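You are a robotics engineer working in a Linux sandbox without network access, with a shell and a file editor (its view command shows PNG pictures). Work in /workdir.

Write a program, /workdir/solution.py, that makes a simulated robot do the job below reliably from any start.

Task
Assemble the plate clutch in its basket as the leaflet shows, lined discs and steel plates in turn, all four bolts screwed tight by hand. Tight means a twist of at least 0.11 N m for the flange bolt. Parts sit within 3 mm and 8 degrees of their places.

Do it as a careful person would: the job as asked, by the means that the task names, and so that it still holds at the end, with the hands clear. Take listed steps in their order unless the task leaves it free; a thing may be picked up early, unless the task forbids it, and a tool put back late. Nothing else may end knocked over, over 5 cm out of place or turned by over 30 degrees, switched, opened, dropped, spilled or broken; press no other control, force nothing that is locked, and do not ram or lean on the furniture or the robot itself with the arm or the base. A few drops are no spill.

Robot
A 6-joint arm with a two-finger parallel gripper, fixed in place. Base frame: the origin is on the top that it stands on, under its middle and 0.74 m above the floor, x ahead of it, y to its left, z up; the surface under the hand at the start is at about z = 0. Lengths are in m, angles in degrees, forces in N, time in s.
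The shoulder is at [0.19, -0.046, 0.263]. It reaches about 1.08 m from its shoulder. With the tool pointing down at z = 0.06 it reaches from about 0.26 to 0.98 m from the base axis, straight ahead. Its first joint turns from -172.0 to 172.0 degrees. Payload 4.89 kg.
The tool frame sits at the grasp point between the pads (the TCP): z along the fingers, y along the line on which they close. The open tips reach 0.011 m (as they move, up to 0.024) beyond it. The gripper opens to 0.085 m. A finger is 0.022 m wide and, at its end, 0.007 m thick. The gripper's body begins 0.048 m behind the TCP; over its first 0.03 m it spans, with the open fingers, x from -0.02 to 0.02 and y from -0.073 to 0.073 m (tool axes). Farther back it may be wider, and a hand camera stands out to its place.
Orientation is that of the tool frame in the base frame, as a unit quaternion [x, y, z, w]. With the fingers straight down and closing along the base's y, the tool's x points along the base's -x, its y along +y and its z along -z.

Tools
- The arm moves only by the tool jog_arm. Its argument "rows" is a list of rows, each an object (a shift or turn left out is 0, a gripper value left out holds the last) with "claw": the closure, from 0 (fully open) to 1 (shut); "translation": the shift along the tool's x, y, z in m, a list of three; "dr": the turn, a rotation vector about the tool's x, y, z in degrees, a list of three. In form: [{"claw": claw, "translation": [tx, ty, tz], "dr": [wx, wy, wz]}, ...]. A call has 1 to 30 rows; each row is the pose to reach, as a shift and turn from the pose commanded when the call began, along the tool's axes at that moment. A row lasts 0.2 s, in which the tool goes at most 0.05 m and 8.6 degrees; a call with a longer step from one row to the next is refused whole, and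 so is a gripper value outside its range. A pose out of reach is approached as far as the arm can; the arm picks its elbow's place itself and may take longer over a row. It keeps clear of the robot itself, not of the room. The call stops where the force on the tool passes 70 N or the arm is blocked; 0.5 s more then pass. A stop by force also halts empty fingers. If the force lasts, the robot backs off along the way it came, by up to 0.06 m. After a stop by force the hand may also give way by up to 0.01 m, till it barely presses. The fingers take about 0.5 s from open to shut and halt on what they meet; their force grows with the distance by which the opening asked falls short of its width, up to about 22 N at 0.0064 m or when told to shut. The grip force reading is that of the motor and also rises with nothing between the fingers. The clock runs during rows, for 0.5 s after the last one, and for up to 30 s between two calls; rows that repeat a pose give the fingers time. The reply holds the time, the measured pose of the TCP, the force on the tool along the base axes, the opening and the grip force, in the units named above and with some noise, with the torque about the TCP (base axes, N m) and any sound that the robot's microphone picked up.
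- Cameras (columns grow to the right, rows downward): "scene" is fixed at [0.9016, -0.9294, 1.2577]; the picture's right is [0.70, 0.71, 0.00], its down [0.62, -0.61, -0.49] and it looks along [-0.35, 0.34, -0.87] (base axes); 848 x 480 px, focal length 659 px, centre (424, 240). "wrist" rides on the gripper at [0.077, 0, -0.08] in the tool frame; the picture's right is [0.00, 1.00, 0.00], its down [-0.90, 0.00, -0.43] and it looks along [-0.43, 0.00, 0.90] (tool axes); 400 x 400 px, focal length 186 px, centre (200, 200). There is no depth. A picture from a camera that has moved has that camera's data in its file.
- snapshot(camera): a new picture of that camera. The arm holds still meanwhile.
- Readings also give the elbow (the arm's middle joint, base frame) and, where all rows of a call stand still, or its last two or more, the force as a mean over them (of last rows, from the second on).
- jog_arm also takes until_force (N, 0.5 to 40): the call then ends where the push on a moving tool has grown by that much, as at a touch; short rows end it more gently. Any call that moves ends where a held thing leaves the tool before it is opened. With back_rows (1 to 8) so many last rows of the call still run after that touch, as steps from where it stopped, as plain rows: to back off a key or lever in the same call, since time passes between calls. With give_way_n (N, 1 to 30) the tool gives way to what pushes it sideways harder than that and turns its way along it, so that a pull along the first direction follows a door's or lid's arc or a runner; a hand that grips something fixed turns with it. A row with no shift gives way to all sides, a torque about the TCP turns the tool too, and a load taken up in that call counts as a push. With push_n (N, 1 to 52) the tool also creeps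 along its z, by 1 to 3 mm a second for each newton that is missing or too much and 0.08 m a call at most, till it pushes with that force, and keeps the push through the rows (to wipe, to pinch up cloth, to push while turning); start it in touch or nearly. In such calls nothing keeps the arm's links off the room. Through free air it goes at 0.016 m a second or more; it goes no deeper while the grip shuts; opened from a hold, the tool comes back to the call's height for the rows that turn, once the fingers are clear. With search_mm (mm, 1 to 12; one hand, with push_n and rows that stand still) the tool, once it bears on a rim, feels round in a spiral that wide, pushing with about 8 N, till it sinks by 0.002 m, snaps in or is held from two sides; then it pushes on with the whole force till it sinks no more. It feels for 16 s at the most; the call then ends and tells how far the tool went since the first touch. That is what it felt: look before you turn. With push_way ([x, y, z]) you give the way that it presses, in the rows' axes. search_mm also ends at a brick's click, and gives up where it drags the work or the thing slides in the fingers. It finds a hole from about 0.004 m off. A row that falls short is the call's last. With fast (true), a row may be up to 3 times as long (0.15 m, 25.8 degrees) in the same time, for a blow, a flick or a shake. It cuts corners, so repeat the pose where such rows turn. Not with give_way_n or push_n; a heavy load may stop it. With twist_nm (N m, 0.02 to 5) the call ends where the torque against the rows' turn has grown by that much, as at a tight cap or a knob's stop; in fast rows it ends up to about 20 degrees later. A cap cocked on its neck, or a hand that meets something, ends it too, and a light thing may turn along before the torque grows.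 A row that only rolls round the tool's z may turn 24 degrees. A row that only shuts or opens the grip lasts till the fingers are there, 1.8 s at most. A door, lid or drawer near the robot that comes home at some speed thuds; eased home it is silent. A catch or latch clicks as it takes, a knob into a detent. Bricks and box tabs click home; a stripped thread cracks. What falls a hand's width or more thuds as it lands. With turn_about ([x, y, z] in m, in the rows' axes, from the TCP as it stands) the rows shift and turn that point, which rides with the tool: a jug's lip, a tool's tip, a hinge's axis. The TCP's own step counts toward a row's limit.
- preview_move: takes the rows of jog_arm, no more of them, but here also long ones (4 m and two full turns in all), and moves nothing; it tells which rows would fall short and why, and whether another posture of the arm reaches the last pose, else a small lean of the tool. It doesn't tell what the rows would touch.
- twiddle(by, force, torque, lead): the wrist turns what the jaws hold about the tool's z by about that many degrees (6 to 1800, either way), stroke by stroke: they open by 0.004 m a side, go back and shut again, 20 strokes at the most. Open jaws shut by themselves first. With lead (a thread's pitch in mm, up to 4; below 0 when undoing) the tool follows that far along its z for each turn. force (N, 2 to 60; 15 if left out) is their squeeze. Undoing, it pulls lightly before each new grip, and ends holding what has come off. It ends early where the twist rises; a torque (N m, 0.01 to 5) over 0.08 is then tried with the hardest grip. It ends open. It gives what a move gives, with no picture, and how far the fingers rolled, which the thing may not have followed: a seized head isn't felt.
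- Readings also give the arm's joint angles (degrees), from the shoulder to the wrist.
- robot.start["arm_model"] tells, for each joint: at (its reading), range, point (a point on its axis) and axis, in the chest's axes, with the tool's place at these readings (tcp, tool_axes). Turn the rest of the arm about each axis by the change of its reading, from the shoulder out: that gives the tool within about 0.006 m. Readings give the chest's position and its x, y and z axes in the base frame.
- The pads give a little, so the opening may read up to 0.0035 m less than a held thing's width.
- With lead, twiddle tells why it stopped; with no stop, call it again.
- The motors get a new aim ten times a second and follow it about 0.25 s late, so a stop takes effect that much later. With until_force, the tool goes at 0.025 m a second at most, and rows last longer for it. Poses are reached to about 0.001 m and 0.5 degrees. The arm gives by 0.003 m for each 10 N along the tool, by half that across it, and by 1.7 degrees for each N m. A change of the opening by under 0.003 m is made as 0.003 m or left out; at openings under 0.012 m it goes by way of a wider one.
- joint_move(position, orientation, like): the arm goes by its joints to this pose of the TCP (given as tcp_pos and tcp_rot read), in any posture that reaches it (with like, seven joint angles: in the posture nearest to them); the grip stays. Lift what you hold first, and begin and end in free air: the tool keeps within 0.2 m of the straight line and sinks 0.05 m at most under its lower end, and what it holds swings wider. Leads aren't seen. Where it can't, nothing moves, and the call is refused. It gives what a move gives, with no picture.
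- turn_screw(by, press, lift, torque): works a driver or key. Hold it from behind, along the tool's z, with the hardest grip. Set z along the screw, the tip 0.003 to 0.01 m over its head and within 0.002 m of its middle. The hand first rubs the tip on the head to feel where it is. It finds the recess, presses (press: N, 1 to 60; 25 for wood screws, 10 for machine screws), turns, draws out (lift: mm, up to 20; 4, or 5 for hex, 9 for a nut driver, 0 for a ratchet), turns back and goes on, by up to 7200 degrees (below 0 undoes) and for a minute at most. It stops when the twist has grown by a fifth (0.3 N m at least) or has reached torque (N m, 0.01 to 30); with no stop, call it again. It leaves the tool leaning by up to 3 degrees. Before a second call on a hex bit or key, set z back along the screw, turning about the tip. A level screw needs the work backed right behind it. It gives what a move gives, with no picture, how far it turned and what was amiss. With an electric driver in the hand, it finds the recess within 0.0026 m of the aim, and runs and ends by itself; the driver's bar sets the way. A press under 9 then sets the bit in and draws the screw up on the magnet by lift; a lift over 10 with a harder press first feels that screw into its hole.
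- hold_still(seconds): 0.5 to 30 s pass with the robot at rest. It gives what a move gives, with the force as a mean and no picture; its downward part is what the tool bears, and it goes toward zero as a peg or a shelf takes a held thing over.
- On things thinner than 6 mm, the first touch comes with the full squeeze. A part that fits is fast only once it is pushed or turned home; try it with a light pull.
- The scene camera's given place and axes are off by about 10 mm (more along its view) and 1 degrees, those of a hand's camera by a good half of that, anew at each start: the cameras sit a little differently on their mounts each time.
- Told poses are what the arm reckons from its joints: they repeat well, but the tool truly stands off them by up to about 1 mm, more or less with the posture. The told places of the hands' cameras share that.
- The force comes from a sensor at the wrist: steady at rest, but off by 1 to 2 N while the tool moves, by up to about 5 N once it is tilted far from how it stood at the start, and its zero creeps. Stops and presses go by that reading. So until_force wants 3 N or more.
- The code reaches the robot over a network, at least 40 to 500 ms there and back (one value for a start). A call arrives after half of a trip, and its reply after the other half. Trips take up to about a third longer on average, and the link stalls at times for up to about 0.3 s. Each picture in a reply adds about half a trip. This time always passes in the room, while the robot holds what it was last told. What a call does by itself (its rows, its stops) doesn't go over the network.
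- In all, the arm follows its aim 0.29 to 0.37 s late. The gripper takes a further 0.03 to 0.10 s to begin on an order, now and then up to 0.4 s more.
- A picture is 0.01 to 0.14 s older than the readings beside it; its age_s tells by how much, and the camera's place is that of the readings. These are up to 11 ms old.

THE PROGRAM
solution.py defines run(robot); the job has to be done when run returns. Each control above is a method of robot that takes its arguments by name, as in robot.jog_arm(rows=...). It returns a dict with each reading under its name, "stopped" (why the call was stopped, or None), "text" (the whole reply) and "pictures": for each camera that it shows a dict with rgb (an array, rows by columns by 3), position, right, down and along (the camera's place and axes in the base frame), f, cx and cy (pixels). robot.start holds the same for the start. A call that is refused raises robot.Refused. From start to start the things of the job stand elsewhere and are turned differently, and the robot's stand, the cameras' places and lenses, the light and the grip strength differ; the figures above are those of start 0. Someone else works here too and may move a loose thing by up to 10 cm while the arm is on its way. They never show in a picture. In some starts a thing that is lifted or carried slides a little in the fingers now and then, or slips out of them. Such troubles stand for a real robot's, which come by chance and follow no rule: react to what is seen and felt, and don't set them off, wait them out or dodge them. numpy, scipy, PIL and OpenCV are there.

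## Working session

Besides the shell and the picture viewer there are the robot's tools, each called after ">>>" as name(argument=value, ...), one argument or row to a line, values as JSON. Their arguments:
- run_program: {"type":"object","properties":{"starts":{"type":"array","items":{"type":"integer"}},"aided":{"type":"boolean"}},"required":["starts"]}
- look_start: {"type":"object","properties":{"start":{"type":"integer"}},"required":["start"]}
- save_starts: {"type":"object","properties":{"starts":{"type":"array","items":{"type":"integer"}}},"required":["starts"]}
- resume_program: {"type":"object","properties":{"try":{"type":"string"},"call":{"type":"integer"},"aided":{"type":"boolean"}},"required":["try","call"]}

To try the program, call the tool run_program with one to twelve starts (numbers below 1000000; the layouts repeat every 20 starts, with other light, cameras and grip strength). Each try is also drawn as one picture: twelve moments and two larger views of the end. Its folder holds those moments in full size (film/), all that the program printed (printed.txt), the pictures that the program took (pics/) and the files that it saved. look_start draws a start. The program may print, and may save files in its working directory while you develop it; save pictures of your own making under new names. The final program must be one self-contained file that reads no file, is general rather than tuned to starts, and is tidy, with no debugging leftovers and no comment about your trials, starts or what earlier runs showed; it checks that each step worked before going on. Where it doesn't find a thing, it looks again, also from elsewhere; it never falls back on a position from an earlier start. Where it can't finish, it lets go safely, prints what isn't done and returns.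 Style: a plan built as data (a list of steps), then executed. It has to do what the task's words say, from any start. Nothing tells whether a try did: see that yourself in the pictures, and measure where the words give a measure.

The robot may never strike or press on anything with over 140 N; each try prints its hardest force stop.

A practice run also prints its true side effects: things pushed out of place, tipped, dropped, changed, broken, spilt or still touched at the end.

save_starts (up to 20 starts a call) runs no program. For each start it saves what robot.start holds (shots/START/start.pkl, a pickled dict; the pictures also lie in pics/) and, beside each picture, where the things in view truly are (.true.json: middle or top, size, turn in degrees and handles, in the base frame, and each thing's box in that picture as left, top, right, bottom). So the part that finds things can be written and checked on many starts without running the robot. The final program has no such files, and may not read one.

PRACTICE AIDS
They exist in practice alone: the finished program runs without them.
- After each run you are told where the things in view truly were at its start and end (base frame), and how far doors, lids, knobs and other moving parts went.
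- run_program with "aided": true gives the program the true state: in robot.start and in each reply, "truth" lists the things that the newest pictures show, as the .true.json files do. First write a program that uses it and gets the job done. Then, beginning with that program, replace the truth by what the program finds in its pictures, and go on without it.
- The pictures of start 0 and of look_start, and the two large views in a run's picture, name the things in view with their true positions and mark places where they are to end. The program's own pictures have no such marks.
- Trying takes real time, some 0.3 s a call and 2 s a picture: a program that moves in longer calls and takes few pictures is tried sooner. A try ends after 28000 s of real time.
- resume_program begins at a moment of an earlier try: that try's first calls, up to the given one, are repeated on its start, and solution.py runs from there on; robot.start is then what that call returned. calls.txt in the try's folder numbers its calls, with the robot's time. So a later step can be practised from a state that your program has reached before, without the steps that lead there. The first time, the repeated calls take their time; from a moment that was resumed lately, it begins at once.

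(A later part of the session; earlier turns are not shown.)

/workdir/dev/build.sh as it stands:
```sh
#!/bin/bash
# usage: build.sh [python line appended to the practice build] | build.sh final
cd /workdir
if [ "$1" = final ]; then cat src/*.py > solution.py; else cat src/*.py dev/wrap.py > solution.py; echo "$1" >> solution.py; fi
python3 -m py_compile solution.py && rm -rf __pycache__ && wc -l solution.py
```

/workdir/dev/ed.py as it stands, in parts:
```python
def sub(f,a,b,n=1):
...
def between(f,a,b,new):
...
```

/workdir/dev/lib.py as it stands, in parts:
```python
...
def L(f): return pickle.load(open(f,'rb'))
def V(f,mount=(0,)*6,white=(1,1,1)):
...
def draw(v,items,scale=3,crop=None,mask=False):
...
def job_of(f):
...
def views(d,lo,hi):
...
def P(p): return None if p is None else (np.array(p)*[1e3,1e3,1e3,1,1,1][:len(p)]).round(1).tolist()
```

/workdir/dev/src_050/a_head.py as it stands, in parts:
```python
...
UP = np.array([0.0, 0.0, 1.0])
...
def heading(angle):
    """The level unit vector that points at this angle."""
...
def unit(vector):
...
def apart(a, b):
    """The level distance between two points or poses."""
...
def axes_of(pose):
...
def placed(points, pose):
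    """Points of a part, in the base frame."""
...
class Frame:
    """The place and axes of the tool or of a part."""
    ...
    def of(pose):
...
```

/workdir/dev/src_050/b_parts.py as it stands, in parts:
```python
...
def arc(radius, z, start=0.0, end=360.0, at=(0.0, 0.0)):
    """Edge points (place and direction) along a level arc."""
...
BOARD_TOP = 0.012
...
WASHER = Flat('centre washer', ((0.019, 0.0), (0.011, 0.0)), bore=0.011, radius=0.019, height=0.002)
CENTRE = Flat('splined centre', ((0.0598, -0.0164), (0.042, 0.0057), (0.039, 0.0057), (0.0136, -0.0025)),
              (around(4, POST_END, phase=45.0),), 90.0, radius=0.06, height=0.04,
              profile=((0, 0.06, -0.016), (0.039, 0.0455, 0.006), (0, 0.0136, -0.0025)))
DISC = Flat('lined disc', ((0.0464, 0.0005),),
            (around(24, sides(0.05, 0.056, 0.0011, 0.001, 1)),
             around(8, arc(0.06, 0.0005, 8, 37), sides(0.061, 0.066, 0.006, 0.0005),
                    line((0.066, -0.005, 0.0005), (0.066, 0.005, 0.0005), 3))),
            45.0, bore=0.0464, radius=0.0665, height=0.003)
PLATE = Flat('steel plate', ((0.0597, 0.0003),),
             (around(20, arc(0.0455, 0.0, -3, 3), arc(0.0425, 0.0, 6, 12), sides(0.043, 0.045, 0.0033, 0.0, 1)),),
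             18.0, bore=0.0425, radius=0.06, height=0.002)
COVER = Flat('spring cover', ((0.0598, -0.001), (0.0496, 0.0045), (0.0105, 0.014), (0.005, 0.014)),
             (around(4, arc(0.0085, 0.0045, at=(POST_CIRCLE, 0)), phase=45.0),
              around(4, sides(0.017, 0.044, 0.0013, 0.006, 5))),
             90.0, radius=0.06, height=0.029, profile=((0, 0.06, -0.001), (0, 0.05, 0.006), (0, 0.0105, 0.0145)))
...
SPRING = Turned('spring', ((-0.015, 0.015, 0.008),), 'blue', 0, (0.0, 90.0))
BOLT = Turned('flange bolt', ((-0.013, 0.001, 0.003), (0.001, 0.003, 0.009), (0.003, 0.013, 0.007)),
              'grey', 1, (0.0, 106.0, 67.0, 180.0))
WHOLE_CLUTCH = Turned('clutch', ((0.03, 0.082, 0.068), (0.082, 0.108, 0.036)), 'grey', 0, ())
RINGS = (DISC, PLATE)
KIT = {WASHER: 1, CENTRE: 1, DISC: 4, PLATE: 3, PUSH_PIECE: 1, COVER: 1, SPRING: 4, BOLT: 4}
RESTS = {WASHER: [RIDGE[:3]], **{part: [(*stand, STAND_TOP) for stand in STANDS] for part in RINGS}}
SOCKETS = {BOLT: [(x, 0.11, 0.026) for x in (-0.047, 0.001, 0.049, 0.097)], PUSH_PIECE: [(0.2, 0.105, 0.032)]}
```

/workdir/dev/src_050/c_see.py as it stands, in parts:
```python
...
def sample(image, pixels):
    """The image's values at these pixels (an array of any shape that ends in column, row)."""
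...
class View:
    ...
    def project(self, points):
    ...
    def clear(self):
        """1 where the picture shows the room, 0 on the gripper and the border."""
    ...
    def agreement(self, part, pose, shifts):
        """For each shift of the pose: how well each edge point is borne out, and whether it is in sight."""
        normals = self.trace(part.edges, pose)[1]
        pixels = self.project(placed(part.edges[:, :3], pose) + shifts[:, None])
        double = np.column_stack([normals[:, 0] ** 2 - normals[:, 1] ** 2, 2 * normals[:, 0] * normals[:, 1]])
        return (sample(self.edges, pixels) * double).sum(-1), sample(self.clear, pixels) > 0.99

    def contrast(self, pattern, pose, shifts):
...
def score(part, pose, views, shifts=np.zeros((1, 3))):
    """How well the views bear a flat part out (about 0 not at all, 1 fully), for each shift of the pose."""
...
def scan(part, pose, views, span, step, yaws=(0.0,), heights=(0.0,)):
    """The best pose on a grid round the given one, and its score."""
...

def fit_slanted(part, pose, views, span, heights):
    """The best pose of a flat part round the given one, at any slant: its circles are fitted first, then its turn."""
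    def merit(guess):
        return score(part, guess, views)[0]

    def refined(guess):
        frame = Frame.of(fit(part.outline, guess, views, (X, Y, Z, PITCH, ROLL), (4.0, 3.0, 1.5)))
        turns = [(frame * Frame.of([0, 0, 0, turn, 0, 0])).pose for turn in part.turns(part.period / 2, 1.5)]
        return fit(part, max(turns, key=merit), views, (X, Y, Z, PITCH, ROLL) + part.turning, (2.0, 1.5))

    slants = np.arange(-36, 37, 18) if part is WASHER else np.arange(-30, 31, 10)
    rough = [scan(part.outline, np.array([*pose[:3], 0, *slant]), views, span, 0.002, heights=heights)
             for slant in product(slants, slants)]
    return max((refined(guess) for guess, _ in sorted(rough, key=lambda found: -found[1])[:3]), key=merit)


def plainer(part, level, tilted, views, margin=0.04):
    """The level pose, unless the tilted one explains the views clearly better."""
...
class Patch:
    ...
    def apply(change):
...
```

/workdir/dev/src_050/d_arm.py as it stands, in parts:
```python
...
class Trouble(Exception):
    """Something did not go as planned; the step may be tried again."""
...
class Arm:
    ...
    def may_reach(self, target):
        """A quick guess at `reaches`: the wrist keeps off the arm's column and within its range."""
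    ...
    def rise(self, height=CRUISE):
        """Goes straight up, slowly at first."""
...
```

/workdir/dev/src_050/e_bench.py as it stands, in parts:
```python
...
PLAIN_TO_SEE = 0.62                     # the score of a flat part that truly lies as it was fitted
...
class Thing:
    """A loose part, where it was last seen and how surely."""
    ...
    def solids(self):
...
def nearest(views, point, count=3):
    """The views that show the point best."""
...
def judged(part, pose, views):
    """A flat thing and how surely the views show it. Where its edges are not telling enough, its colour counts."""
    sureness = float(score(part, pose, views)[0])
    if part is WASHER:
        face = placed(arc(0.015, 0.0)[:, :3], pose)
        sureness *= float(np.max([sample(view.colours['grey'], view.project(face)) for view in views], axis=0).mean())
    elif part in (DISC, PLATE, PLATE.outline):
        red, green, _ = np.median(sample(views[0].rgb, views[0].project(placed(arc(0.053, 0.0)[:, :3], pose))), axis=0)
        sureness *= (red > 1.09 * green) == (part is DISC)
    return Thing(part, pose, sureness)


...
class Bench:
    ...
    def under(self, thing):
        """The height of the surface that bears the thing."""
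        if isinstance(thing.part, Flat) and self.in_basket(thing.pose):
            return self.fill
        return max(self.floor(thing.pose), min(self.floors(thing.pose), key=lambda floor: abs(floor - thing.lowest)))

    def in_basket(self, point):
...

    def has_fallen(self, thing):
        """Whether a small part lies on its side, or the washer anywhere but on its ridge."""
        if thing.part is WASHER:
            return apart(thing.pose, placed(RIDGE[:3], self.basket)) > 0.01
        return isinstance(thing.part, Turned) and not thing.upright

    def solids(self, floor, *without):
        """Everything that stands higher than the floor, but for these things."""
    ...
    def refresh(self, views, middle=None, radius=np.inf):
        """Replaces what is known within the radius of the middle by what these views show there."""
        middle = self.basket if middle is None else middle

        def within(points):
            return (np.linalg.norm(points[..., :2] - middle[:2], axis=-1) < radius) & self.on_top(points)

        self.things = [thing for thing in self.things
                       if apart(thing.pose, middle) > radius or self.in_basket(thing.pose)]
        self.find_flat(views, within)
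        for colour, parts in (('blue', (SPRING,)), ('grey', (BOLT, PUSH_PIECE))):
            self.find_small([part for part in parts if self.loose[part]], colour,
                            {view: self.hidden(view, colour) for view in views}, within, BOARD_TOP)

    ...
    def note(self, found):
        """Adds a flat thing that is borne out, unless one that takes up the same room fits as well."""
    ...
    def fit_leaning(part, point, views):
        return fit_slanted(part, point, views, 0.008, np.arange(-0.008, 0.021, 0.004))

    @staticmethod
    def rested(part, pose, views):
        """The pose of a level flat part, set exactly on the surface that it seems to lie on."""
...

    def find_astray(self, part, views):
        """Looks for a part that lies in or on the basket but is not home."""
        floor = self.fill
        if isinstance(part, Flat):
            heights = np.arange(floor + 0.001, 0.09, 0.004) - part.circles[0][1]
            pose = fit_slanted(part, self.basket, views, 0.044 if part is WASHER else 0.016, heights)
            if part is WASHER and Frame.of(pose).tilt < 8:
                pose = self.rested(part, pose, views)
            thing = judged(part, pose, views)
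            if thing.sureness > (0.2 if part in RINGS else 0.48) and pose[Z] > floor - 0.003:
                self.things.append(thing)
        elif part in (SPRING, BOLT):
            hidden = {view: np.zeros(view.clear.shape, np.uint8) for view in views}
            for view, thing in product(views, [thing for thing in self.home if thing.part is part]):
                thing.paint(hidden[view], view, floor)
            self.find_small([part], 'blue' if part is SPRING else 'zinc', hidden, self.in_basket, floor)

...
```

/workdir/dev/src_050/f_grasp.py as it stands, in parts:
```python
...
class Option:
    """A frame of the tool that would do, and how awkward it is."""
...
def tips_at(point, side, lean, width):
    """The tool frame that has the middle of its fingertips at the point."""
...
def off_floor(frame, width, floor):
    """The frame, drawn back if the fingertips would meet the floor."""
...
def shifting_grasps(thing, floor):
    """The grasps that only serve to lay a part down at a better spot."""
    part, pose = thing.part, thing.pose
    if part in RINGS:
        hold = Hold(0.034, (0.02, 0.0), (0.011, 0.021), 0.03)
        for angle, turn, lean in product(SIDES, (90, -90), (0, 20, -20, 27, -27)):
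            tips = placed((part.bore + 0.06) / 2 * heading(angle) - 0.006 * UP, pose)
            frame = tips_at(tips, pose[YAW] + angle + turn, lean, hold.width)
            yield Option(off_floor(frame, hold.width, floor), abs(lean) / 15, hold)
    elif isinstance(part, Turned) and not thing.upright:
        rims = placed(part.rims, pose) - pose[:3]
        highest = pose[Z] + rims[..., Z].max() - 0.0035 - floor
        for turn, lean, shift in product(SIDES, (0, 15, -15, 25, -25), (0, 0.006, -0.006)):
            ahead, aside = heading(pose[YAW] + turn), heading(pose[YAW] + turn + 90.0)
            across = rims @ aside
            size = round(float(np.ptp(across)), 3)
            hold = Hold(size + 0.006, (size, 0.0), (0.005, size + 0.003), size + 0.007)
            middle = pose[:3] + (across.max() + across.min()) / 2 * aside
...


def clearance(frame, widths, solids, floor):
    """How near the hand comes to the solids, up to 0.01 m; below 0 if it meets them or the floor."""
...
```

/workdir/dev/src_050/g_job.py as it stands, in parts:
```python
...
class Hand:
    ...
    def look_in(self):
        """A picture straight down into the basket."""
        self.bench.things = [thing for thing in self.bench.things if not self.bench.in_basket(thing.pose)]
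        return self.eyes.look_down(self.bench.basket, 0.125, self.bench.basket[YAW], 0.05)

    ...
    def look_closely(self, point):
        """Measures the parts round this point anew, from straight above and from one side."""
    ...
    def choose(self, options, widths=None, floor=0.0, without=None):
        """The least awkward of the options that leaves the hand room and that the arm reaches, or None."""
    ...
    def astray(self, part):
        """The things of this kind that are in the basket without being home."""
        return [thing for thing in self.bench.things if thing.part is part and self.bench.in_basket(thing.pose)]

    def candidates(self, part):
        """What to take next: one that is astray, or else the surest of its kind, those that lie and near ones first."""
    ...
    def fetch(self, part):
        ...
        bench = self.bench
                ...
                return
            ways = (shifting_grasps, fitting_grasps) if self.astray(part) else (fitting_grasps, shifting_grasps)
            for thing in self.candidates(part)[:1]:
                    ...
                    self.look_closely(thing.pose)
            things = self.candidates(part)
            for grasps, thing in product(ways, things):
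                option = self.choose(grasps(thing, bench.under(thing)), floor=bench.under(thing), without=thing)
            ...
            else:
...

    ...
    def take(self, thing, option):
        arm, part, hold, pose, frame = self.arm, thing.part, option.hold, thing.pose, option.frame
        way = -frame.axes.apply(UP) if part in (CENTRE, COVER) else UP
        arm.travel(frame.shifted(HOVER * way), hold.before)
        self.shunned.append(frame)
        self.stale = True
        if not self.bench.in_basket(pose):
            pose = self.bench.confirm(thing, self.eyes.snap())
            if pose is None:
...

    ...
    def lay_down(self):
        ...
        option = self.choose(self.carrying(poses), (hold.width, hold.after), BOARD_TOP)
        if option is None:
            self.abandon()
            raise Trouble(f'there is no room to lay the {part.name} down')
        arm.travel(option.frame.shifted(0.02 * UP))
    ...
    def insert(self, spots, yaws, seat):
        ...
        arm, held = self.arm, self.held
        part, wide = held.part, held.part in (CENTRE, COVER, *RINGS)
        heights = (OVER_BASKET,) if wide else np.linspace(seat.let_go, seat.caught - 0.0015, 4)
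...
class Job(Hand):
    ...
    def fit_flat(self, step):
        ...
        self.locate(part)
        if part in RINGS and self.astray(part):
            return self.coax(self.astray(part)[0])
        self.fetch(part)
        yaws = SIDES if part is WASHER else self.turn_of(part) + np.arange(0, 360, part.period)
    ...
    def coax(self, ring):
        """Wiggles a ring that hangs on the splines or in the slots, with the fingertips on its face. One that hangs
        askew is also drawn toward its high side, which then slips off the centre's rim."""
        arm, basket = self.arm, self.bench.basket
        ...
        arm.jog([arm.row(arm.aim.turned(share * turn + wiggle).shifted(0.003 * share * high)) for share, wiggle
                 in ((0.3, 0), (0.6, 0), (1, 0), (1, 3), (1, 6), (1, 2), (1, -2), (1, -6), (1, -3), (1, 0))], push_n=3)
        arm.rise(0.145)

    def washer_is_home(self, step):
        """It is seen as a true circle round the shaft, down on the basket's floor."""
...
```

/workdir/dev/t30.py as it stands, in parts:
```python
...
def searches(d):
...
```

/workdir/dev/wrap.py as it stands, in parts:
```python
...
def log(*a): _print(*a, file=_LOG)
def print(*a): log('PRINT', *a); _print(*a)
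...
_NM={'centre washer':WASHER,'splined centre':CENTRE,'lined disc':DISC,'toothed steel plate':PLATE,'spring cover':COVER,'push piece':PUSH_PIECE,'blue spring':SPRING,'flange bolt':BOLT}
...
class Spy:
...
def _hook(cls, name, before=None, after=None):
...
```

```bash
cd /workdir; python3 - <<'E'
exec(open('dev/ed.py').read())
sub('c_see.py','''def fit_slanted(part, pose, views, span, heights):
    """The best pose of a flat part round the given one, at any slant: its circles are fitted first, then its turn."""
''','''def slanted(place, most, step=10):
    """Poses at this place with all slants up to a most."""
    slants = np.arange(-most, most + 1, step)
    return [np.array([*place[:3], 0, *slant]) for slant in product(slants, slants)]


def fit_slanted(part, guesses, views, span, heights):
    """The best pose of a flat part round any of the guesses: its circles are fitted first, then its turn."""
''')
sub('c_see.py','''    slants = np.arange(-36, 37, 18) if part is WASHER else np.arange(-30, 31, 10)
    rough = [scan(part.outline, np.array([*pose[:3], 0, *slant]), views, span, 0.002, heights=heights)
             for slant in product(slants, slants)]
    return max((refined(guess) for guess, _ in sorted(rough, key=lambda found: -found[1])[:3]), key=merit)
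''','''    rough = sorted((scan(part.outline, guess, views, span, 0.002, heights=heights) for guess in guesses),
                   key=lambda found: -found[1])
    return max((refined(guess) for guess, _ in rough[:max(3, len(rough) // 15)]), key=merit)
''')
sub('e_bench.py','''        return fit_slanted(part, point, views, 0.008, np.arange(-0.008, 0.021, 0.004))
''','''        guesses = slanted(point, 36, 18) if part is WASHER else slanted(point, 30)
        return fit_slanted(part, guesses, views, 0.008, np.arange(-0.008, 0.021, 0.004))
''')
between('e_bench.py','''    def find_astray(self, part, views):''','''        elif part in (SPRING, BOLT):''','''    def perches(self):
        """Rough poses of a wide part that has fallen on the basket's rim: the further out, the steeper it leans."""
        for pose in slanted(self.basket, 60):
            tilt, downhill = Frame.of(pose).tilt, unit(axes_of(pose).apply(UP) * [1, 1, 0])
            out, height = (np.interp(tilt, (10, 30), ends) for ends in ((0.035, 0.08), (0.08, 0.062)))
            if tilt < 62:
                yield pose + [*out * downhill + height * UP, 0, 0, 0]

    def find_astray(self, part, views):
        """Looks for a part that lies in or on the basket but is not home."""
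        floor = self.fill
        if isinstance(part, Flat):
            heights = np.arange(floor + 0.001, 0.09, 0.004) - part.circles[0][1]
            if part is WASHER:
                pose = fit_slanted(part, slanted(self.basket, 36, 18), views, 0.044, heights)
                thing = judged(part, self.rested(part, pose, views) if Frame.of(pose).tilt < 8 else pose, views)
            else:
                thing = judged(part, fit_slanted(part, slanted(self.basket, 30), views, 0.016, heights), views)
            if part is not WASHER and thing.sureness < PLAIN_TO_SEE:
                heights = np.arange(-0.012, 0.013, 0.004) - part.circles[0][1]
                perched = judged(part, fit_slanted(part, self.perches(), views, 0.03, heights), views)
                if perched.sureness > max(0.48, thing.sureness) and apart(perched.pose, self.basket) > 0.01:
                    return self.note(perched)
            if thing.sureness > (0.2 if part in RINGS else 0.48) and thing.pose[Z] > floor - 0.003:
                self.things.append(thing)
''')
E
grep -n "elif part in (SPRING, BOLT)" src/e_bench.py; cat dev/ed.py
cat > dev/t31.py <<'E'
exec(open('dev/t30.py').read().split("if __name__")[0])
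import time
cases=[(100,0,PLATE),(106,0,PLATE),(106,1,PLATE),(108,0,PLATE),(110,-2,PLATE),(101,-1,DISC),(102,0,DISC),(102,1,DISC),(102,2,DISC),(102,-1,DISC),(100,-1,PLATE)]
for s,k,part in cases[int(sys.argv[1])::2]:
    d=f'050_start{s}'; ns=searches(d)[k]
    st=max((f for f in sorted(glob.glob(f'runs/{d}/state*.pkl')) if L(f)['call']<ns[0]))
    j=job_of(st); b=j.bench; b.things=[]
    vs=[V(f'runs/{d}/p{n:03d}.pkl',j.eyes.mount,j.eyes.white) for n in ns]
    t=time.time(); b.find_astray(part,vs); 
    tr=[(t_['centre'],t_['tilt']) for t_ in L(f'runs/{d}/p{ns[-1]:03d}.pkl')['truth'] if t_['name'][:5]==('tooth' if part is PLATE else 'lined') and apart(t_['centre'],b.basket)<0.13 and (t_['tilt']>1 or t_['centre'][2]>0.07)]
    print(s,k,'%.1fs'%(time.time()-t),[(P(x.pose),round(Frame.of(x.pose).tilt),round(x.sureness,2)) for x in b.things],tr)
E
python3 dev/t31.py 0 & python3 dev/t31.py 1; wait
```

```text
271:        elif part in (SPRING, BOLT):
def sub(f,a,b,n=1):
    f='/workdir/src/'+f if not f.startswith('dev') else '/workdir/'+f
    s=open(f).read(); assert s.count(a)==n,(f,a,s.count(a)); open(f,'w').write(s.replace(a,b))
def between(f,a,b,new):
    f='/workdir/src/'+f if not f.startswith('dev') else '/workdir/'+f
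    s=open(f).read(); assert s.count(a)==1,(f,a,s.count(a)); i=s.index(a); j=s.index(b,i+1) if b else len(s); open(f,'w').write(s[:i]+new+s[j:])
106 0 29.2s [([183.2, -418.3, 51.3, -8.7, -47.6, 5.8], 48, np.float64(0.81))] [([0.296, -0.357, 0.063], 55)]
108 0 30.2s [([242.6, -431.8, 49.7, 7.8, -51.8, -4.8], 52, np.float64(0.71))] [([0.349, -0.352, 0.061], 54)]
101 -1 27.6s [([308.1, -438.4, 86.6, 8.3, 3.7, 7.6], 8, np.float64(0.71))] [([0.308, -0.439, 0.085], 7)]
102 1 29.2s [] [([0.339, -0.509, 0.062], 26)]
102 -1 27.9s [] []
100 0 28.2s [([342.4, -293.6, 66.3, -4.7, -9.3, -30.6], 32, np.float64(0.71))] [([0.343, -0.293, 0.067], 32)]
106 1 30.8s [([182.7, -411.4, 50.5, 2.1, -47.7, -2.0], 48, np.float64(0.81))] [([0.297, -0.357, 0.059], 51)]
110 -2 30.3s [([315.1, -385.8, 83.4, -2.1, 3.4, -7.3], 8, np.float64(0.87))] [([0.316, -0.385, 0.083], 8)]
102 0 28.8s [] [([0.34, -0.506, 0.061], 25)]
102 2 28.7s [] [([0.356, -0.528, 0.031], 15)]
100 -1 3.3s [([345.9, -352.3, 87.6, -1.0, -1.0, 11.4], 11, np.float64(0.78))] [([0.348, -0.286, 0.065], 35), ([0.346, -0.352, 0.087], 12)]
```

```bash
cd /workdir; cat > dev/t32.py <<'E'
exec(open('dev/t30.py').read().split("if __name__")[0])
ims=[]
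for s,k,part,false,tp in [(106,0,PLATE,[.1832,-.4183,.0513,-8.7,-47.6,5.8],[0.296,-0.357,0.063,0,0,-55]),(102,1,DISC,None,[0.339,-0.509,0.062,0,10,24])]:
    d=f'050_start{s}'; ns=searches(d)[k]
    st=max((f for f in sorted(glob.glob(f'runs/{d}/state*.pkl')) if L(f)['call']<ns[0]))
    j=job_of(st); b=j.bench; b.things=[]
    vs=[V(f'runs/{d}/p{n:03d}.pkl',j.eyes.mount,j.eyes.white) for n in ns]
    p=fit_slanted(part,[np.array(tp)+[0,0,0,0,a,c] for a in range(-15,16,5) for c in (-3,0,3)],vs,0.004,(-0.002,0,0.002))
    print(P(p),score(part,p,vs),score(part.outline,p,vs),judged(part,p,vs).sureness, P(b.basket))
    if false: print('false',score(part.outline,np.array(false),vs),[v.agreement(part,np.array(false),np.zeros((1,3)))[1].mean() for v in vs])
    ims.append(np.hstack([draw(v,[(part,p)]+([(part,false)] if false else []),1.5 and 2)[::1,::1] for v in vs]))
cv2.imwrite('dev/o1.png',cv2.resize(np.vstack(ims),None,fx=0.6,fy=0.6,interpolation=cv2.INTER_AREA))
E
python3 dev/t32.py
```

```text
[295.9, -355.1, 64.0, 0.8, 8.7, -54.4] [0.5838] [0.7101] 0.5838071675995008 [297.5, -413.8, 0.0, 0.0, 0.0, 0.0]
false [0.9093] [np.float64(0.5343915343915344), np.float64(0.5026455026455027), np.float64(0.48148148148148145)]
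[339.6, -508.9, 62.8, 8.7, 8.1, 23.1] [0.7011] [0.7112] 0.0 [297.3, -414.7, 0.0, -0.0, 0.0, 0.0]
```

View /workdir/dev/o1.png

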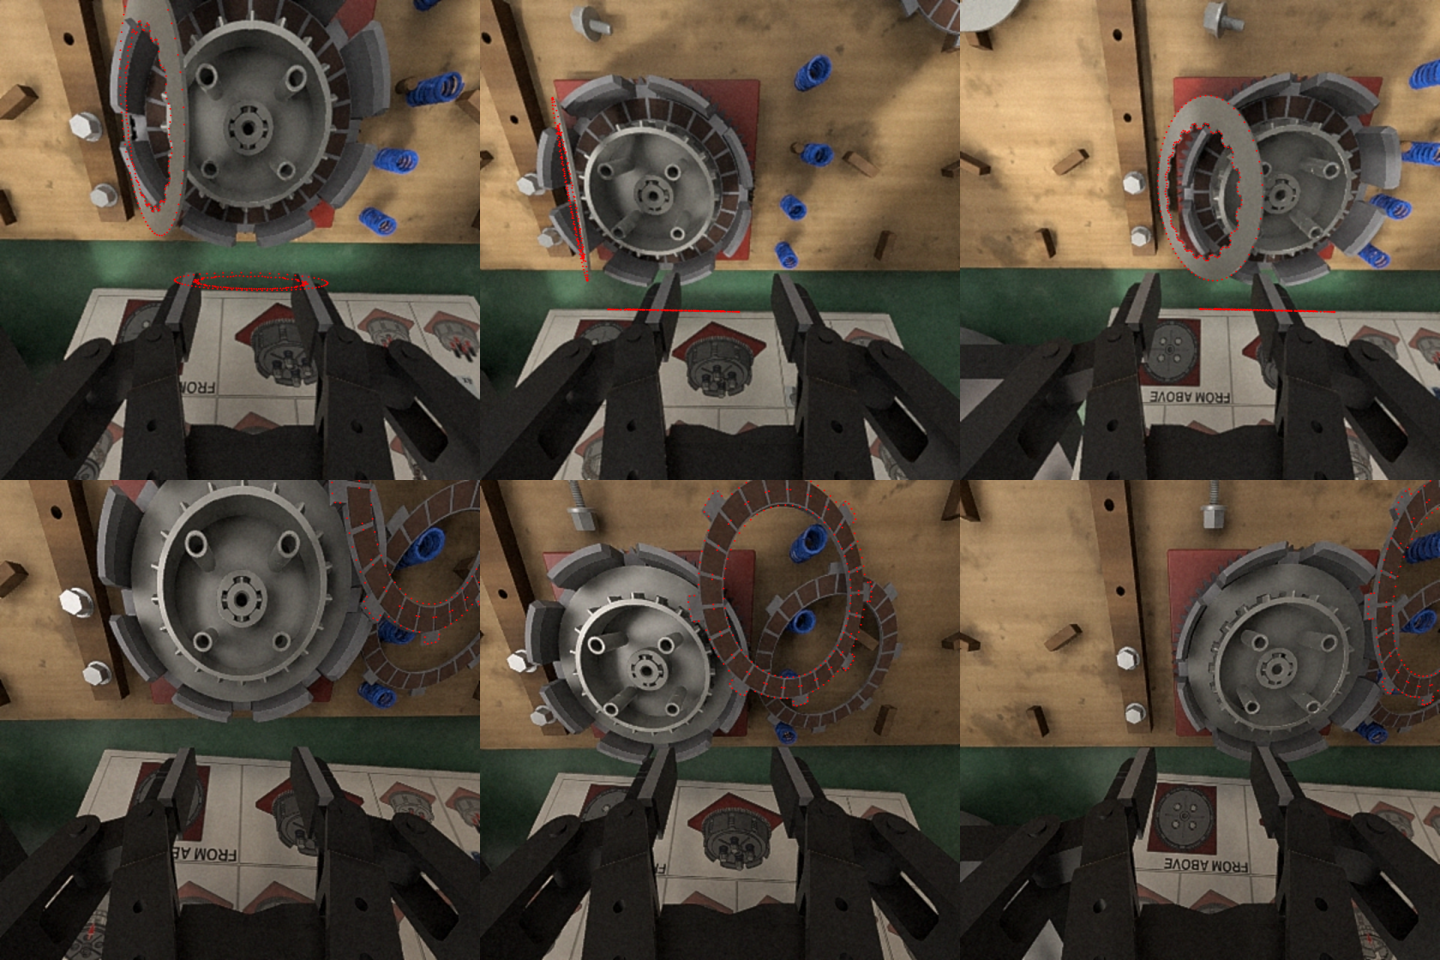

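```bash
cd /workdir; python3 - <<'E'
exec(open('dev/ed.py').read())
sub('c_see.py','''        return (sample(self.edges, pixels) * double).sum(-1), sample(self.clear, pixels) > 0.99
''','''        facing = axes_of(pose).apply(UP) @ unit(self.position - pose[:3] - shifts.mean(axis=0)) > 0.3
        return (sample(self.edges, pixels) * double).sum(-1), (sample(self.clear, pixels) > 0.99) & facing
''')
sub('e_bench.py','''        red, green, _ = np.median(sample(views[0].rgb, views[0].project(placed(arc(0.053, 0.0)[:, :3], pose))), axis=0)
''','''        view = nearest(views, pose)[0]
        red, green, _ = np.median(sample(view.rgb, view.project(placed(arc(0.053, 0.0)[:, :3], pose))), axis=0)
''')
E
python3 dev/t31.py 0 & python3 dev/t31.py 1; wait
```

```text
106 0 28.3s [] [([0.296, -0.357, 0.063], 55)]
108 0 33.7s [([348.3, -352.1, 60.8, -2.9, 7.8, -52.1], 53, np.float64(0.54))] [([0.349, -0.352, 0.061], 54)]
101 -1 27.4s [([308.1, -438.4, 86.6, 8.3, 3.7, 7.6], 8, np.float64(0.71))] [([0.308, -0.439, 0.085], 7)]
102 1 27.9s [] [([0.339, -0.509, 0.062], 26)]
102 -1 32.2s [] []
100 0 29.3s [([342.4, -293.5, 66.3, -4.7, -9.3, -30.6], 32, np.float64(0.71))] [([0.343, -0.293, 0.067], 32)]
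106 1 34.1s [([297.0, -356.2, 59.2, 4.2, 4.6, -49.4], 50, np.float64(0.51))] [([0.297, -0.357, 0.059], 51)]
110 -2 30.3s [([315.1, -385.8, 83.4, -2.1, 3.4, -7.3], 8, np.float64(0.87))] [([0.316, -0.385, 0.083], 8)]
102 0 34.4s [] [([0.34, -0.506, 0.061], 25)]
102 2 33.2s [] [([0.356, -0.528, 0.031], 15)]
100 -1 3.4s [([345.9, -352.3, 87.6, -1.0, -1.0, 11.4], 11, np.float64(0.78))] [([0.348, -0.286, 0.065], 35), ([0.346, -0.352, 0.087], 12)]
```

```bash
cd /workdir; python3 - <<'E'
exec(open('dev/ed.py').read())
between('e_bench.py','''        view = nearest(views, pose)[0]
''','''    return Thing(part, pose, sureness)''','''        face = placed(arc(0.053, 0.0)[:, :3], pose)
        brown = sum(np.sign(sample(view.rgb, view.project(face)) @ [1, -1.09, 0]) @ sample(view.clear, view.project(face))
                    for view in views)
        sureness *= (brown > 0) == (part is DISC)
''')
E
cat > dev/t33.py <<'E'
exec(open('dev/t30.py').read().split("if __name__")[0])
for s,k,part,tp in [(106,0,PLATE,[.2959, -.3551, .064, 0.8, 8.7, -54.4]),(102,1,DISC,[.3396, -.5089, .0628, 8.7, 8.1, 23.1])][int(sys.argv[1]):][:1]:
    d=f'050_start{s}'; ns=searches(d)[k]; tp=np.array(tp)
    st=max((f for f in sorted(glob.glob(f'runs/{d}/state*.pkl')) if L(f)['call']<ns[0]))
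    j=job_of(st); b=j.bench; b.things=[]
    vs=[V(f'runs/{d}/p{n:03d}.pkl',j.eyes.mount,j.eyes.white) for n in ns]
    print('true',score(part,tp,vs),score(part.outline,tp,vs),judged(part,tp,vs).sureness,[score(part,tp,[v]) for v in vs])
    hs=np.arange(-0.012, 0.013, 0.004)
    rough=sorted((scan(part.outline,g,vs,0.03,0.002,heights=hs) for g in b.perches()),key=lambda f:-f[1])
    for i,(p,sc) in enumerate(rough[:40]):
        if i<8 or apart(p,tp)<0.012:
            q=fit_slanted(part,[p],vs,0,(0,)); print(s,i,P(p),round(sc,2),'->',P(q),score(part,q,vs).round(2),score(part.outline,q,vs).round(2),'*' if apart(p,tp)<0.012 else '')
E
python3 dev/t33.py 0 > /tmp/a & python3 dev/t33.py 1; wait; cat /tmp/a
```

```text
true [0.7023] [0.7145] 0.7022769002241794 [array([0.4621]), array([0.7397]), array([0.6018])]
102 0 [267.3, -314.7, 62.0, 0.0, 0.0, -60.0] 0.52 -> [266.2, -316.1, 64.1, -11.8, -21.1, -57.6] [0.] [0.] 
102 1 [294.3, -420.3, 64.3, 0.0, -10.0, 10.0] 0.48 -> [293.8, -419.9, 62.9, -6.0, -9.5, 9.3] [0.29] [0.51] 
102 2 [303.3, -313.1, 58.0, 0.0, 10.0, -60.0] 0.48 -> [304.3, -313.0, 57.3, -11.5, -10.8, -60.6] [0.] [0.] 
102 3 [342.8, -342.3, 74.0, 0.0, 20.0, -60.0] 0.47 -> [342.7, -342.2, 74.1, 11.7, 35.5, -54.7] [0.31] [0.51] 
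102 4 [292.3, -414.7, 92.0, 0.0, -10.0, 0.0] 0.46 -> [292.8, -414.9, 92.2, 1.5, -8.5, 0.1] [0.2] [0.54] 
102 5 [295.3, -414.7, 92.0, 0.0, 0.0, 0.0] 0.44 -> [295.0, -414.7, 91.8, 1.6, -2.5, -0.3] [0.18] [0.51] 
102 6 [300.4, -420.3, 64.3, 0.0, 10.0, 10.0] 0.44 -> [300.3, -420.3, 63.0, -4.2, 9.9, 8.6] [0.25] [0.49] 
102 7 [303.3, -409.7, 68.0, 0.0, 0.0, -10.0] 0.43 -> [302.8, -410.0, 69.1, 6.1, -0.7, -10.8] [0.18] [0.42] 
102 10 [338.4, -509.4, 66.0, 0.0, 10.0, 30.0] 0.42 -> [338.0, -510.4, 65.4, -4.0, 11.0, 28.6] [0.29] [0.55] *
102 12 [349.5, -512.8, 74.0, 0.0, 20.0, 40.0] 0.41 -> [349.6, -512.5, 74.8, 13.9, 7.4, 43.4] [0.23] [0.46] *
102 24 [343.5, -515.1, 70.0, 0.0, 10.0, 40.0] 0.37 -> [342.6, -515.1, 71.6, 6.8, 4.0, 39.9] [0.23] [0.39] *
true [0.7523] [0.9205] 0.7523289704584672 [array([0.]), array([0.]), array([0.7523])]
106 0 [297.0, -354.7, 50.0, 0.0, 10.0, -50.0] 0.57 -> [297.6, -355.4, 51.2, 1.8, 13.6, -50.7] [0.29] [0.49] *
106 1 [295.5, -348.2, 50.0, 0.0, 10.0, -60.0] 0.56 -> [295.7, -348.2, 50.4, -3.3, 6.2, -59.6] [0.28] [0.59] *
106 2 [289.5, -347.8, 50.0, 0.0, 0.0, -60.0] 0.54 -> [288.6, -347.7, 49.5, -3.0, -4.7, -60.5] [0.27] [0.52] *
106 3 [293.5, -351.8, 62.0, 0.0, 0.0, -50.0] 0.53 -> [294.4, -352.6, 62.7, 4.5, 6.1, -50.1] [0.36] [0.53] *
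106 4 [283.5, -346.2, 50.0, 0.0, -10.0, -60.0] 0.48 -> [283.9, -345.5, 48.7, -1.6, -12.6, -60.0] [0.25] [0.45] 
106 5 [299.0, -347.3, 50.0, 0.0, 20.0, -60.0] 0.48 -> [298.2, -347.0, 49.5, 3.2, 24.8, -59.0] [0.24] [0.47] *
106 6 [304.0, -352.7, 66.0, 0.0, -10.0, -50.0] 0.48 -> [303.9, -352.0, 65.1, 2.2, -6.0, -49.6] [0.37] [0.47] *
106 7 [200.4, -435.0, 66.0, 0.0, -40.0, 10.0] 0.47 -> [203.4, -431.4, 70.6, -11.9, -38.8, 16.9] [0.] [0.] 
106 8 [297.6, -350.9, 62.0, 0.0, 20.0, -50.0] 0.46 -> [298.2, -350.8, 60.6, -4.3, 14.2, -51.7] [0.33] [0.46] *
106 14 [304.5, -348.1, 50.0, 0.0, 30.0, -50.0] 0.41 -> [304.6, -348.1, 49.4, 4.9, 34.3, -48.0] [0.24] [0.42] *
106 25 [297.7, -363.5, 70.0, 0.0, 10.0, -40.0] 0.36 -> [297.6, -363.4, 69.2, 3.6, 13.4, -39.6] [0.22] [0.36] *
106 34 [289.5, -357.8, 62.0, 0.0, 0.0, -40.0] 0.34 -> [290.2, -358.1, 62.6, 3.8, 4.8, -40.4] [0.21] [0.32] *
```

```bash
cd /workdir; python3 - <<'E'
exec(open('dev/ed.py').read())
between('c_see.py','''    rough = sorted((scan(part.outline, guess, views, span''','''def plainer(''','''    def ranked(poses, span, heights):
        return sorted((scan(part.outline, pose, views, span, 0.002, heights=heights) for pose in poses),
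                      key=lambda found: -found[1])

    rough = ranked(guesses, span, heights)
    closer = [ranked(guess + slanted(np.zeros(3), 6, 3), 0.004, np.arange(-0.006, 0.0061, 0.002))[0]
              for guess, _ in rough[:max(3, len(rough) // 10)]]
    return max((refined(guess) for guess, _ in sorted(closer, key=lambda found: -found[1])[:4]), key=merit)


''')
E
python3 dev/t31.py 0 & python3 dev/t31.py 1; wait
```

```text
106 0 37.0s [([295.7, -355.6, 62.9, 0.5, 8.4, -53.3], 54, np.float64(0.59))] [([0.296, -0.357, 0.063], 55)]
108 0 34.5s [([347.5, -351.4, 59.7, -3.0, 7.3, -52.2], 53, np.float64(0.62))] [([0.349, -0.352, 0.061], 54)]
101 -1 31.4s [([308.1, -438.5, 86.5, 8.3, 3.8, 7.3], 8, np.float64(0.73))] [([0.308, -0.439, 0.085], 7)]
102 1 30.1s [([339.2, -508.2, 61.7, 8.4, 8.1, 25.0], 26, np.float64(0.64))] [([0.339, -0.509, 0.062], 26)]
102 -1 26.0s [] []
100 0 38.0s [([342.4, -293.6, 66.3, -4.7, -9.3, -30.6], 32, np.float64(0.72))] [([0.343, -0.293, 0.067], 32)]
106 1 35.1s [([297.0, -356.2, 59.2, 4.2, 4.5, -49.4], 50, np.float64(0.51))] [([0.297, -0.357, 0.059], 51)]
110 -2 35.7s [([315.2, -385.9, 83.4, -2.1, 3.6, -7.1], 8, np.float64(0.88))] [([0.316, -0.385, 0.083], 8)]
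102 0 29.8s [([340.6, -503.5, 62.5, 8.6, 6.1, 24.6], 25, np.float64(0.59))] [([0.34, -0.506, 0.061], 25)]
102 2 24.4s [] [([0.356, -0.528, 0.031], 15)]
100 -1 3.9s [([345.8, -352.3, 87.6, -1.0, -1.1, 11.5], 12, np.float64(0.78))] [([0.348, -0.286, 0.065], 35), ([0.346, -0.352, 0.087], 12)]
```

```bash
cd /workdir; python3 - <<'E'
exec(open('dev/ed.py').read())
sub('e_bench.py','''    def has_fallen(self, thing):''','''    def is_astray(self, thing):
        """Whether a loose thing is in the basket or leans on its rim."""
        return apart(thing.pose, self.basket) < (0.12 if thing.pose[Z] > 0.05 else 0.068)

    def has_fallen(self, thing):''')
sub('e_bench.py','''        self.things = [thing for thing in self.things
                       if apart(thing.pose, middle) > radius or self.in_basket(thing.pose)]
''','''        self.things = [thing for thing in self.things if apart(thing.pose, middle) > radius or self.is_astray(thing)]
''')
sub('e_bench.py','''        brown = sum(np.sign(sample(view.rgb, view.project(face)) @ [1, -1.09, 0]) @ sample(view.clear, view.project(face))
                    for view in views)
''','''        brown = sum(np.sign(sample(view.rgb * view.clear[..., None], view.project(face)) @ [1, -1.09, 0]).sum()
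                    for view in views)
''')
sub('g_job.py','''if not self.bench.in_basket(thing.pose)]
        return self.eyes''','''if not self.bench.is_astray(thing)]
        return self.eyes''')
sub('g_job.py','''        """The things of this kind that are in the basket without being home."""
        return [thing for thing in self.bench.things if thing.part is part and self.bench.in_basket(thing.pose)]
''','''        return [thing for thing in self.bench.things if thing.part is part and self.bench.is_astray(thing)]
''')
between('g_job.py','''            ways = (shifting_grasps, fitting_grasps) if''','''            things = self.candidates(part)
''','''            misses = sum(apart(thing.pose, frame.place) < 0.06
                         for thing in self.candidates(part)[:1] for frame in self.shunned)
            for thing in self.candidates(part)[:1]:
                if not bench.is_astray(thing) and (misses or bench.has_fallen(thing)):
                    self.look_closely(thing.pose)
            ways = [fitting_grasps, shifting_grasps]
            if self.astray(part) or part in RINGS and misses // 2 % 2:
                ways.reverse()
''')
sub('g_job.py','''        way = -frame.axes.apply(UP) if part in (CENTRE, COVER) else UP
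''','''        way = thing.axis if part in WIDE else UP
''')
sub('g_job.py','''        if not self.bench.in_basket(pose):
            pose = self.bench.confirm''','''        if not self.bench.is_astray(thing):
            pose = self.bench.confirm''')
sub('g_job.py','''held.part in (CENTRE, COVER, *RINGS)''','''held.part in WIDE''')
sub('b_parts.py','''RINGS = (DISC, PLATE)
''','''RINGS = (DISC, PLATE)
WIDE = (*RINGS, CENTRE, COVER)
''')
sub('e_bench.py','''            if part is not WASHER and thing.sureness''','''            if part in WIDE and thing.sureness''')
sub('g_job.py','''        if part in RINGS and self.astray(part):
            return self.coax(self.astray(part)[0])
''','''        if part in RINGS and any(map(self.coax, self.astray(part))):
            return
''')
sub('g_job.py','''which then slips off the centre's rim."""''','''which then slips off the centre's rim. Returns whether it could."""''')
sub('g_job.py','''        if option is None:
            raise Trouble(f'the hand cannot get at the {ring.part.name}')
''','''        if option is None or apart(ring.pose, basket) > 0.008:
            return False
''')
sub('g_job.py','''(1, -3), (1, 0))], push_n=3)
        arm.rise(0.145)
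''','''(1, -3), (1, 0))], push_n=3)
        arm.rise(0.145)
        return True
''')
between('f_grasp.py','''            tips = placed((part.bore + 0.06) / 2''','''    elif isinstance(part, Turned) and not thing.upright:''','''            tips = (part.bore + 0.06) / 2 * heading(angle) - 0.006 * UP
            frame = Frame.of(pose) * tips_at(tips, angle + turn, lean, hold.width)
            yield Option(off_floor(frame, hold.width, floor), (abs(lean) + frame.tilt) / 30, hold)
''')
E
cat dev/res.py; awk 'length>120{print FILENAME": "FNR}' src/*.py
cat > dev/t34.py <<'E'
exec(open('dev/t30.py').read().split("if __name__")[0])
cases=[('050_start100',4,[342.4, -293.6, 66.3, -4.7, -9.3, -30.6],PLATE),('050_start106',4,[295.7, -355.6, 62.9, 0.5, 8.4, -53.3],PLATE),('050_start108',4,[347.5, -351.4, 59.7, -3.0, 7.3, -52.2],PLATE),
('050_start101',9,[308.1, -438.5, 86.5, 8.3, 3.8, 7.3],DISC),('050_start110',8,[315.2, -385.9, 83.4, -2.1, 3.6, -7.1],PLATE),('050_start102',7,[339.2, -508.2, 61.7, 8.4, 8.1, 25.0],DISC),('050_start100',4,[345.8, -352.3, 87.6, -1.0, -1.1, 11.5],PLATE)]
for d,k,p,part in cases:
    j=job_of(f'runs/{d}/state{k:02d}.pkl'); b=j.bench; t=Thing(part,np.array(p)*[.001,.001,.001,1,1,1]); b.things.append(t)
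    for g in (shifting_grasps,fitting_grasps):
        o=j.choose(g(t,b.under(t)),floor=b.under(t),without=t)
        print(d,g.__name__,o and (P(o.frame.place),round(o.frame.side),round(o.frame.tilt),round(o.awkward,1),round(1000*clearance(o.frame,(o.hold.before,o.hold.width),b.solids(b.under(t),t),0),1)))
E
python3 dev/t34.py; for s in 100 101 106 108 110; do grep -A2 "# DROP" runs/050_start$s/log.txt | tail -3 | cut -c1-100; grep -A3 "# DROP" runs/050_start$s/log.txt | tail -1 | cut -c1-60; done
```

```text
import os as _os, re as _re, glob as _gl
_START = int(_re.search(r'start(\d+)', _os.getcwd()).group(1))
_old_load = _load
def _load(job, f):
    k = _old_load(job, f); job.stale = True; return k
050_start100 shifting_grasps None
050_start100 fitting_grasps None
050_start106 shifting_grasps ([290.1, -370.4, 115.0], -13, 54, 1.8, 5.8)
050_start106 fitting_grasps None
050_start108 shifting_grasps ([344.7, -369.3, 111.2], 6, 52, 2.4, 3.1)
050_start108 fitting_grasps None
050_start101 shifting_grasps ([277.2, -399.2, 112.4], 38, 8, 0.3, 1.9)
050_start101 fitting_grasps None
050_start110 shifting_grasps ([333.3, -432.7, 105.0], 28, 14, 1.1, 1.3)
050_start110 fitting_grasps None
050_start102 shifting_grasps ([308.6, -555.1, 67.8], -41, 26, 0.9, 5.6)
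050_start102 fitting_grasps ([340.4, -510.7, 67.4], -55, 26, 0.0, 5.4)
050_start100 shifting_grasps ([346.1, -305.8, 115.9], -1, 12, 0.4, 10.0)
050_start100 fitting_grasps ([345.5, -354.8, 100.1], 74, 12, 0.0, 6.5)
# DROP steel plate left 72
88 t149 4 [ 344.3 -293.7  170.2] s51 l0 j64 F [0.5, 0.3, -0.6] Tz -0.01 w64.4 g0
PRINT steel plate 1: dropped on purpose
89 t150 1 [ 344.3 -293.7  170.1] s51 l0 j64 F [0.7, 0.1, -0.
# DROP lined disc left 26
286 t402 4 [ 309.1 -438.6  170.7] s8 l0 j96 F [0.4, 0.5, 0.3] Tz 0.0 w74.9 g0
PRINT lined disc 4: dropped on purpose
287 t403 1 [ 309.1 -438.6  170.7] s8 l0 j96 F [0.6, 0.4, 0.2
# DROP steel plate left 42
91 t135 4 [ 295.2 -372.4  169.4] s60 l0 j45 F [-0.1, -0.1, -0.4] Tz -0.02 w64.0 g0
PRINT steel plate 1: dropped on purpose
92 t136 1 [ 295.2 -372.4  169.4] s60 l0 j45 F [-0.1, -0.1, -
# DROP steel plate left 41
92 t134 4 [ 344.3 -374.   170. ] s-3 l0 j114 F [-0.7, -0.6, -0.3] Tz -0.01 w63.2 g0
PRINT steel plate 1: dropped on purpose
93 t135 1 [ 344.3 -374.   170. ] s-3 l0 j114 F [-0.9, -0.5, 
# DROP steel plate left 32
300 t477 4 [ 315.1 -391.4  168.8] s2 l0 j104 F [0.1, 0.8, -0.1] Tz -0.02 w63.9 g0
PRINT steel plate 3: dropped on purpose
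301 t478 1 [ 315.1 -391.4  168.8] s2 l0 j104 F [0.2, 0.6, 0.
```

```bash
cd /workdir; cat > dev/t35.py <<'E'
exec(open('dev/t34.py').read().split("for d,k,p,part in cases")[0])
d,k,p,part=cases[0]
j=job_of(f'runs/{d}/state{k:02d}.pkl'); b=j.bench; t=Thing(part,np.array(p)*[.001,.001,.001,1,1,1]); b.things.append(t)
print(P(b.basket),b.under(t))
for o in list(shifting_grasps(t,b.under(t)))[::5]:
    print(P(o.frame.place),round(o.frame.side),round(o.frame.tilt),j.arm.may_reach(o.frame),[round(1000*clearance(o.frame,(w,),b.solids(b.under(t),t),0),1) for w in (0.034,0.028,0.016)])
E
python3 dev/t35.py | awk 'NR%2==0'
```

```text
[389.0, -277.5, 107.8] 85 32 True [10.0, 10.0, 10.0]
[388.5, -261.6, 108.1] 98 32 True [10.0, 10.0, 10.0]
[384.6, -246.5, 107.9] 111 32 True [10.0, 10.0, 10.0]
[377.5, -233.0, 107.4] 124 32 True [10.0, 10.0, 10.0]
[367.7, -222.2, 106.6] 138 32 True [10.0, 10.0, 10.0]
[355.9, -214.8, 105.4] 153 32 True [10.0, 10.0, 10.0]
[343.0, -211.2, 104.0] 170 32 True [10.0, 10.0, 10.0]
[329.7, -211.8, 102.5] 187 32 False [10.0, 10.0, 10.0]
[316.7, -214.9, 103.5] 205 32 False [10.0, 10.0, 10.0]
[305.1, -221.6, 104.9] 222 32 False [10.0, 10.0, 10.0]
[295.8, -231.6, 106.2] 237 32 False [10.0, 10.0, 10.0]
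[289.4, -244.4, 107.1] 252 32 False [10.0, 10.0, 10.0]
[286.3, -259.1, 107.8] 265 32 False [10.0, 10.0, 10.0]
[286.8, -274.6, 108.1] -82 32 False [10.0, 10.0, 10.0]
[290.7, -289.9, 107.9] -69 32 False [10.0, 10.0, 10.0]
[297.9, -303.9, 107.4] -56 32 True [10.0, 10.0, 10.0]
[307.9, -315.8, 106.6] -42 32 True [10.0, 10.0, 10.0]
[319.9, -324.7, 105.4] -27 32 True [8.1, 5.3, 1.3]
[332.8, -327.7, 107.7] -10 32 True [7.6, 5.1, 0.9]
[346.1, -327.2, 109.0] 7 32 True [10.0, 8.0, 4.4]
[359.0, -323.9, 108.4] 25 32 True [8.5, 6.3, 3.3]
[370.7, -317.8, 106.0] 42 32 True [9.1, 6.7, 3.4]
[379.9, -306.9, 106.2] 57 32 True [10.0, 10.0, 10.0]
[386.1, -292.9, 107.1] 72 32 True [10.0, 10.0, 10.0]
```

```bash
cd /workdir; python3 - <<'E'
exec(open('dev/ed.py').read())
sub('e_bench.py','''        """The height of the surface that bears the thing."""
        if isinstance(thing.part, Flat) and self.in_basket(thing.pose):
            return self.fill
''','''        """The height of the surface that bears the thing, or of the one below all that a wide part may rest on."""
        if thing.part in WIDE:
            return min(self.floor(thing.pose), BOARD_TOP)
        if thing.part is WASHER and self.in_basket(thing.pose):
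            return self.fill
''')
E
python3 dev/t34.py
cat > dev/res50.py <<'E'
import os as _os, re as _re
_START = int(_re.search(r'start(\d+)', _os.getcwd()).group(1))
_old_load = _load
def _load(job, f):
    k = _old_load(job, f); job.stale = True; return k
_K = {100: 4, 106: 4, 108: 4, 101: 9, 110: 8, 102: 7}[_START]
RESUME, UNTIL, ATTEMPTS = f'/workdir/runs/050_start{_START}/state{_K:02d}.pkl', _K + 1, 6
def _where(s, r, *a): log('# truth', [(t['name'][:7], t['centre'], t['tilt']) for t in Spy.truth or [] if _NM.get(t['name']) in RINGS and (t['tilt'] > 1 or abs(t['centre'][2] - 0.0255) > 0.001) and (t['tilt'] > 1 or not s.bench.in_basket(t['centre']) or t['centre'][2] > 0.069)])
_hook(Hand, 'locate', after=_where)
E
dev/build.sh "$(cat dev/res50.py)"; for s in 100 101 106 108 110 102; do grep -n "^\(88\|89\|90\|91\|92\|93\|94\|286\|287\|300\|301\)\b" runs/050_start$s/calls.txt | head -0; done; sed -n 88,93p runs/050_start100/calls.txt | cut -c1-120; grep -A3 "# DROP" runs/050_start102/log.txt | tail -1 | cut -c1-60
```

```text
050_start100 shifting_grasps ([388.2, -265.8, 76.3], 111, 32, 1.1, 7.6)
050_start100 fitting_grasps ([341.2, -287.0, 77.2], 187, 32, 0.0, 2.5)
050_start106 shifting_grasps ([290.1, -370.4, 115.0], -13, 54, 1.8, 5.8)
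050_start106 fitting_grasps None
050_start108 shifting_grasps ([344.7, -369.3, 111.2], 6, 52, 2.4, 3.1)
050_start108 fitting_grasps None
050_start101 shifting_grasps ([277.2, -399.2, 112.4], 38, 8, 0.3, 1.9)
050_start101 fitting_grasps None
050_start110 shifting_grasps ([333.3, -432.7, 105.0], 28, 14, 1.1, 1.3)
050_start110 fitting_grasps None
050_start102 shifting_grasps ([308.6, -555.1, 67.8], -41, 26, 0.9, 5.6)
050_start102 fitting_grasps ([340.4, -510.7, 67.4], -55, 26, 0.0, 5.4)
050_start100 shifting_grasps ([346.1, -305.8, 115.9], -1, 12, 0.4, 10.0)
050_start100 fitting_grasps ([345.5, -354.8, 100.1], 74, 12, 0.0, 6.5)
2148 solution.py
88 149.2 s jog_arm
89 150.3 s jog_arm
90 153.4 s jog_arm
91 153.7 s snapshot
92 154.9 s jog_arm
93 157.7 s jog_arm
234 t382 1 [ 330.8 -490.   169.3] s-54 l0 j159 F [0.4, 0.0, 
```

>>> resume_program(
  try="050_start100",
  call=89,
  aided=true,
)

```text
start 100: the program ran to its end; ended at 282 s after 57 calls; force stops 0; side effects: none; picture: runs/051_start100/film.png
truly, at the start (base frame, m): centre washer middle [0.547, -0.33, 0.021], turned 90.0 degrees; splined centre middle [0.517, -0.435, 0.032], turned 90.0 degrees; lined disc middle [0.337, -0.576, 0.026], turned 90.0 degrees; toothed steel plate middle [0.337, -0.154, 0.025], turned 90.0 degrees; lined disc middle [0.337, -0.72, 0.026], turned 90.0 degrees; toothed steel plate middle [0.337, -0.01, 0.025], turned 90.0 degrees; lined disc middle [0.507, -0.576, 0.026], turned 90.0 degrees; toothed steel plate middle [0.507, -0.154, 0.025], turned 90.0 degrees; lined disc middle [0.507, -0.72, 0.026], turned 90.0 degrees; push piece middle [0.591, -0.274, 0.03], turned -41.0 degrees; spring cover middle [0.507, -0.01, 0.027], turned 90.0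 degrees; blue spring middle [0.424, -0.475, 0.027], turned 90.0 degrees; blue spring middle [0.376, -0.475, 0.027], turned 90.0 degrees; blue spring middle [0.328, -0.475, 0.027], turned 90.0 degrees; blue spring middle [0.262, -0.474, 0.027], turned -6.0 degrees; flange bolt middle [0.466, -0.286, 0.022], turned -96.0 degrees
truly, at the end (base frame, m): splined centre middle [0.347, -0.365, 0.068], turned 89.0 degrees; lined disc middle [0.347, -0.365, 0.054], turned 90.0 degrees; toothed steel plate middle [0.347, -0.365, 0.056], turned 161.0 degrees; lined disc middle [0.337, -0.72, 0.026], turned 90.0 degrees; toothed steel plate middle [0.337, -0.01, 0.025], turned 90.0 degrees; lined disc middle [0.507, -0.576, 0.026], turned 90.0 degrees; toothed steel plate middle [0.507, -0.154, 0.025], turned 90.0 degrees; lined disc middle [0.507, -0.72, 0.026], turned 90.0 degrees; push piece middle [0.591, -0.274, 0.03], turned -41.0 degrees; spring cover middle [0.507, -0.01, 0.027], turned 90.0 degrees; blue spring middle [0.424, -0.475, 0.027], turned 90.0 degrees; blue spring middle [0.376, -0.475, 0.027], turned 90.0 degrees; blue spring middle [0.328, -0.475, 0.027], turned 90.0 degrees; blue spring middle [0.262, -0.474, 0.027], turned -6.0 degrees; flange bolt middle [0.461, -0.287, 0.022], turned -153.0 degrees; flange bolt middle [0.396, -0.255, 0.026], turned 90.0 degrees
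LEFT [] time 281.5
```

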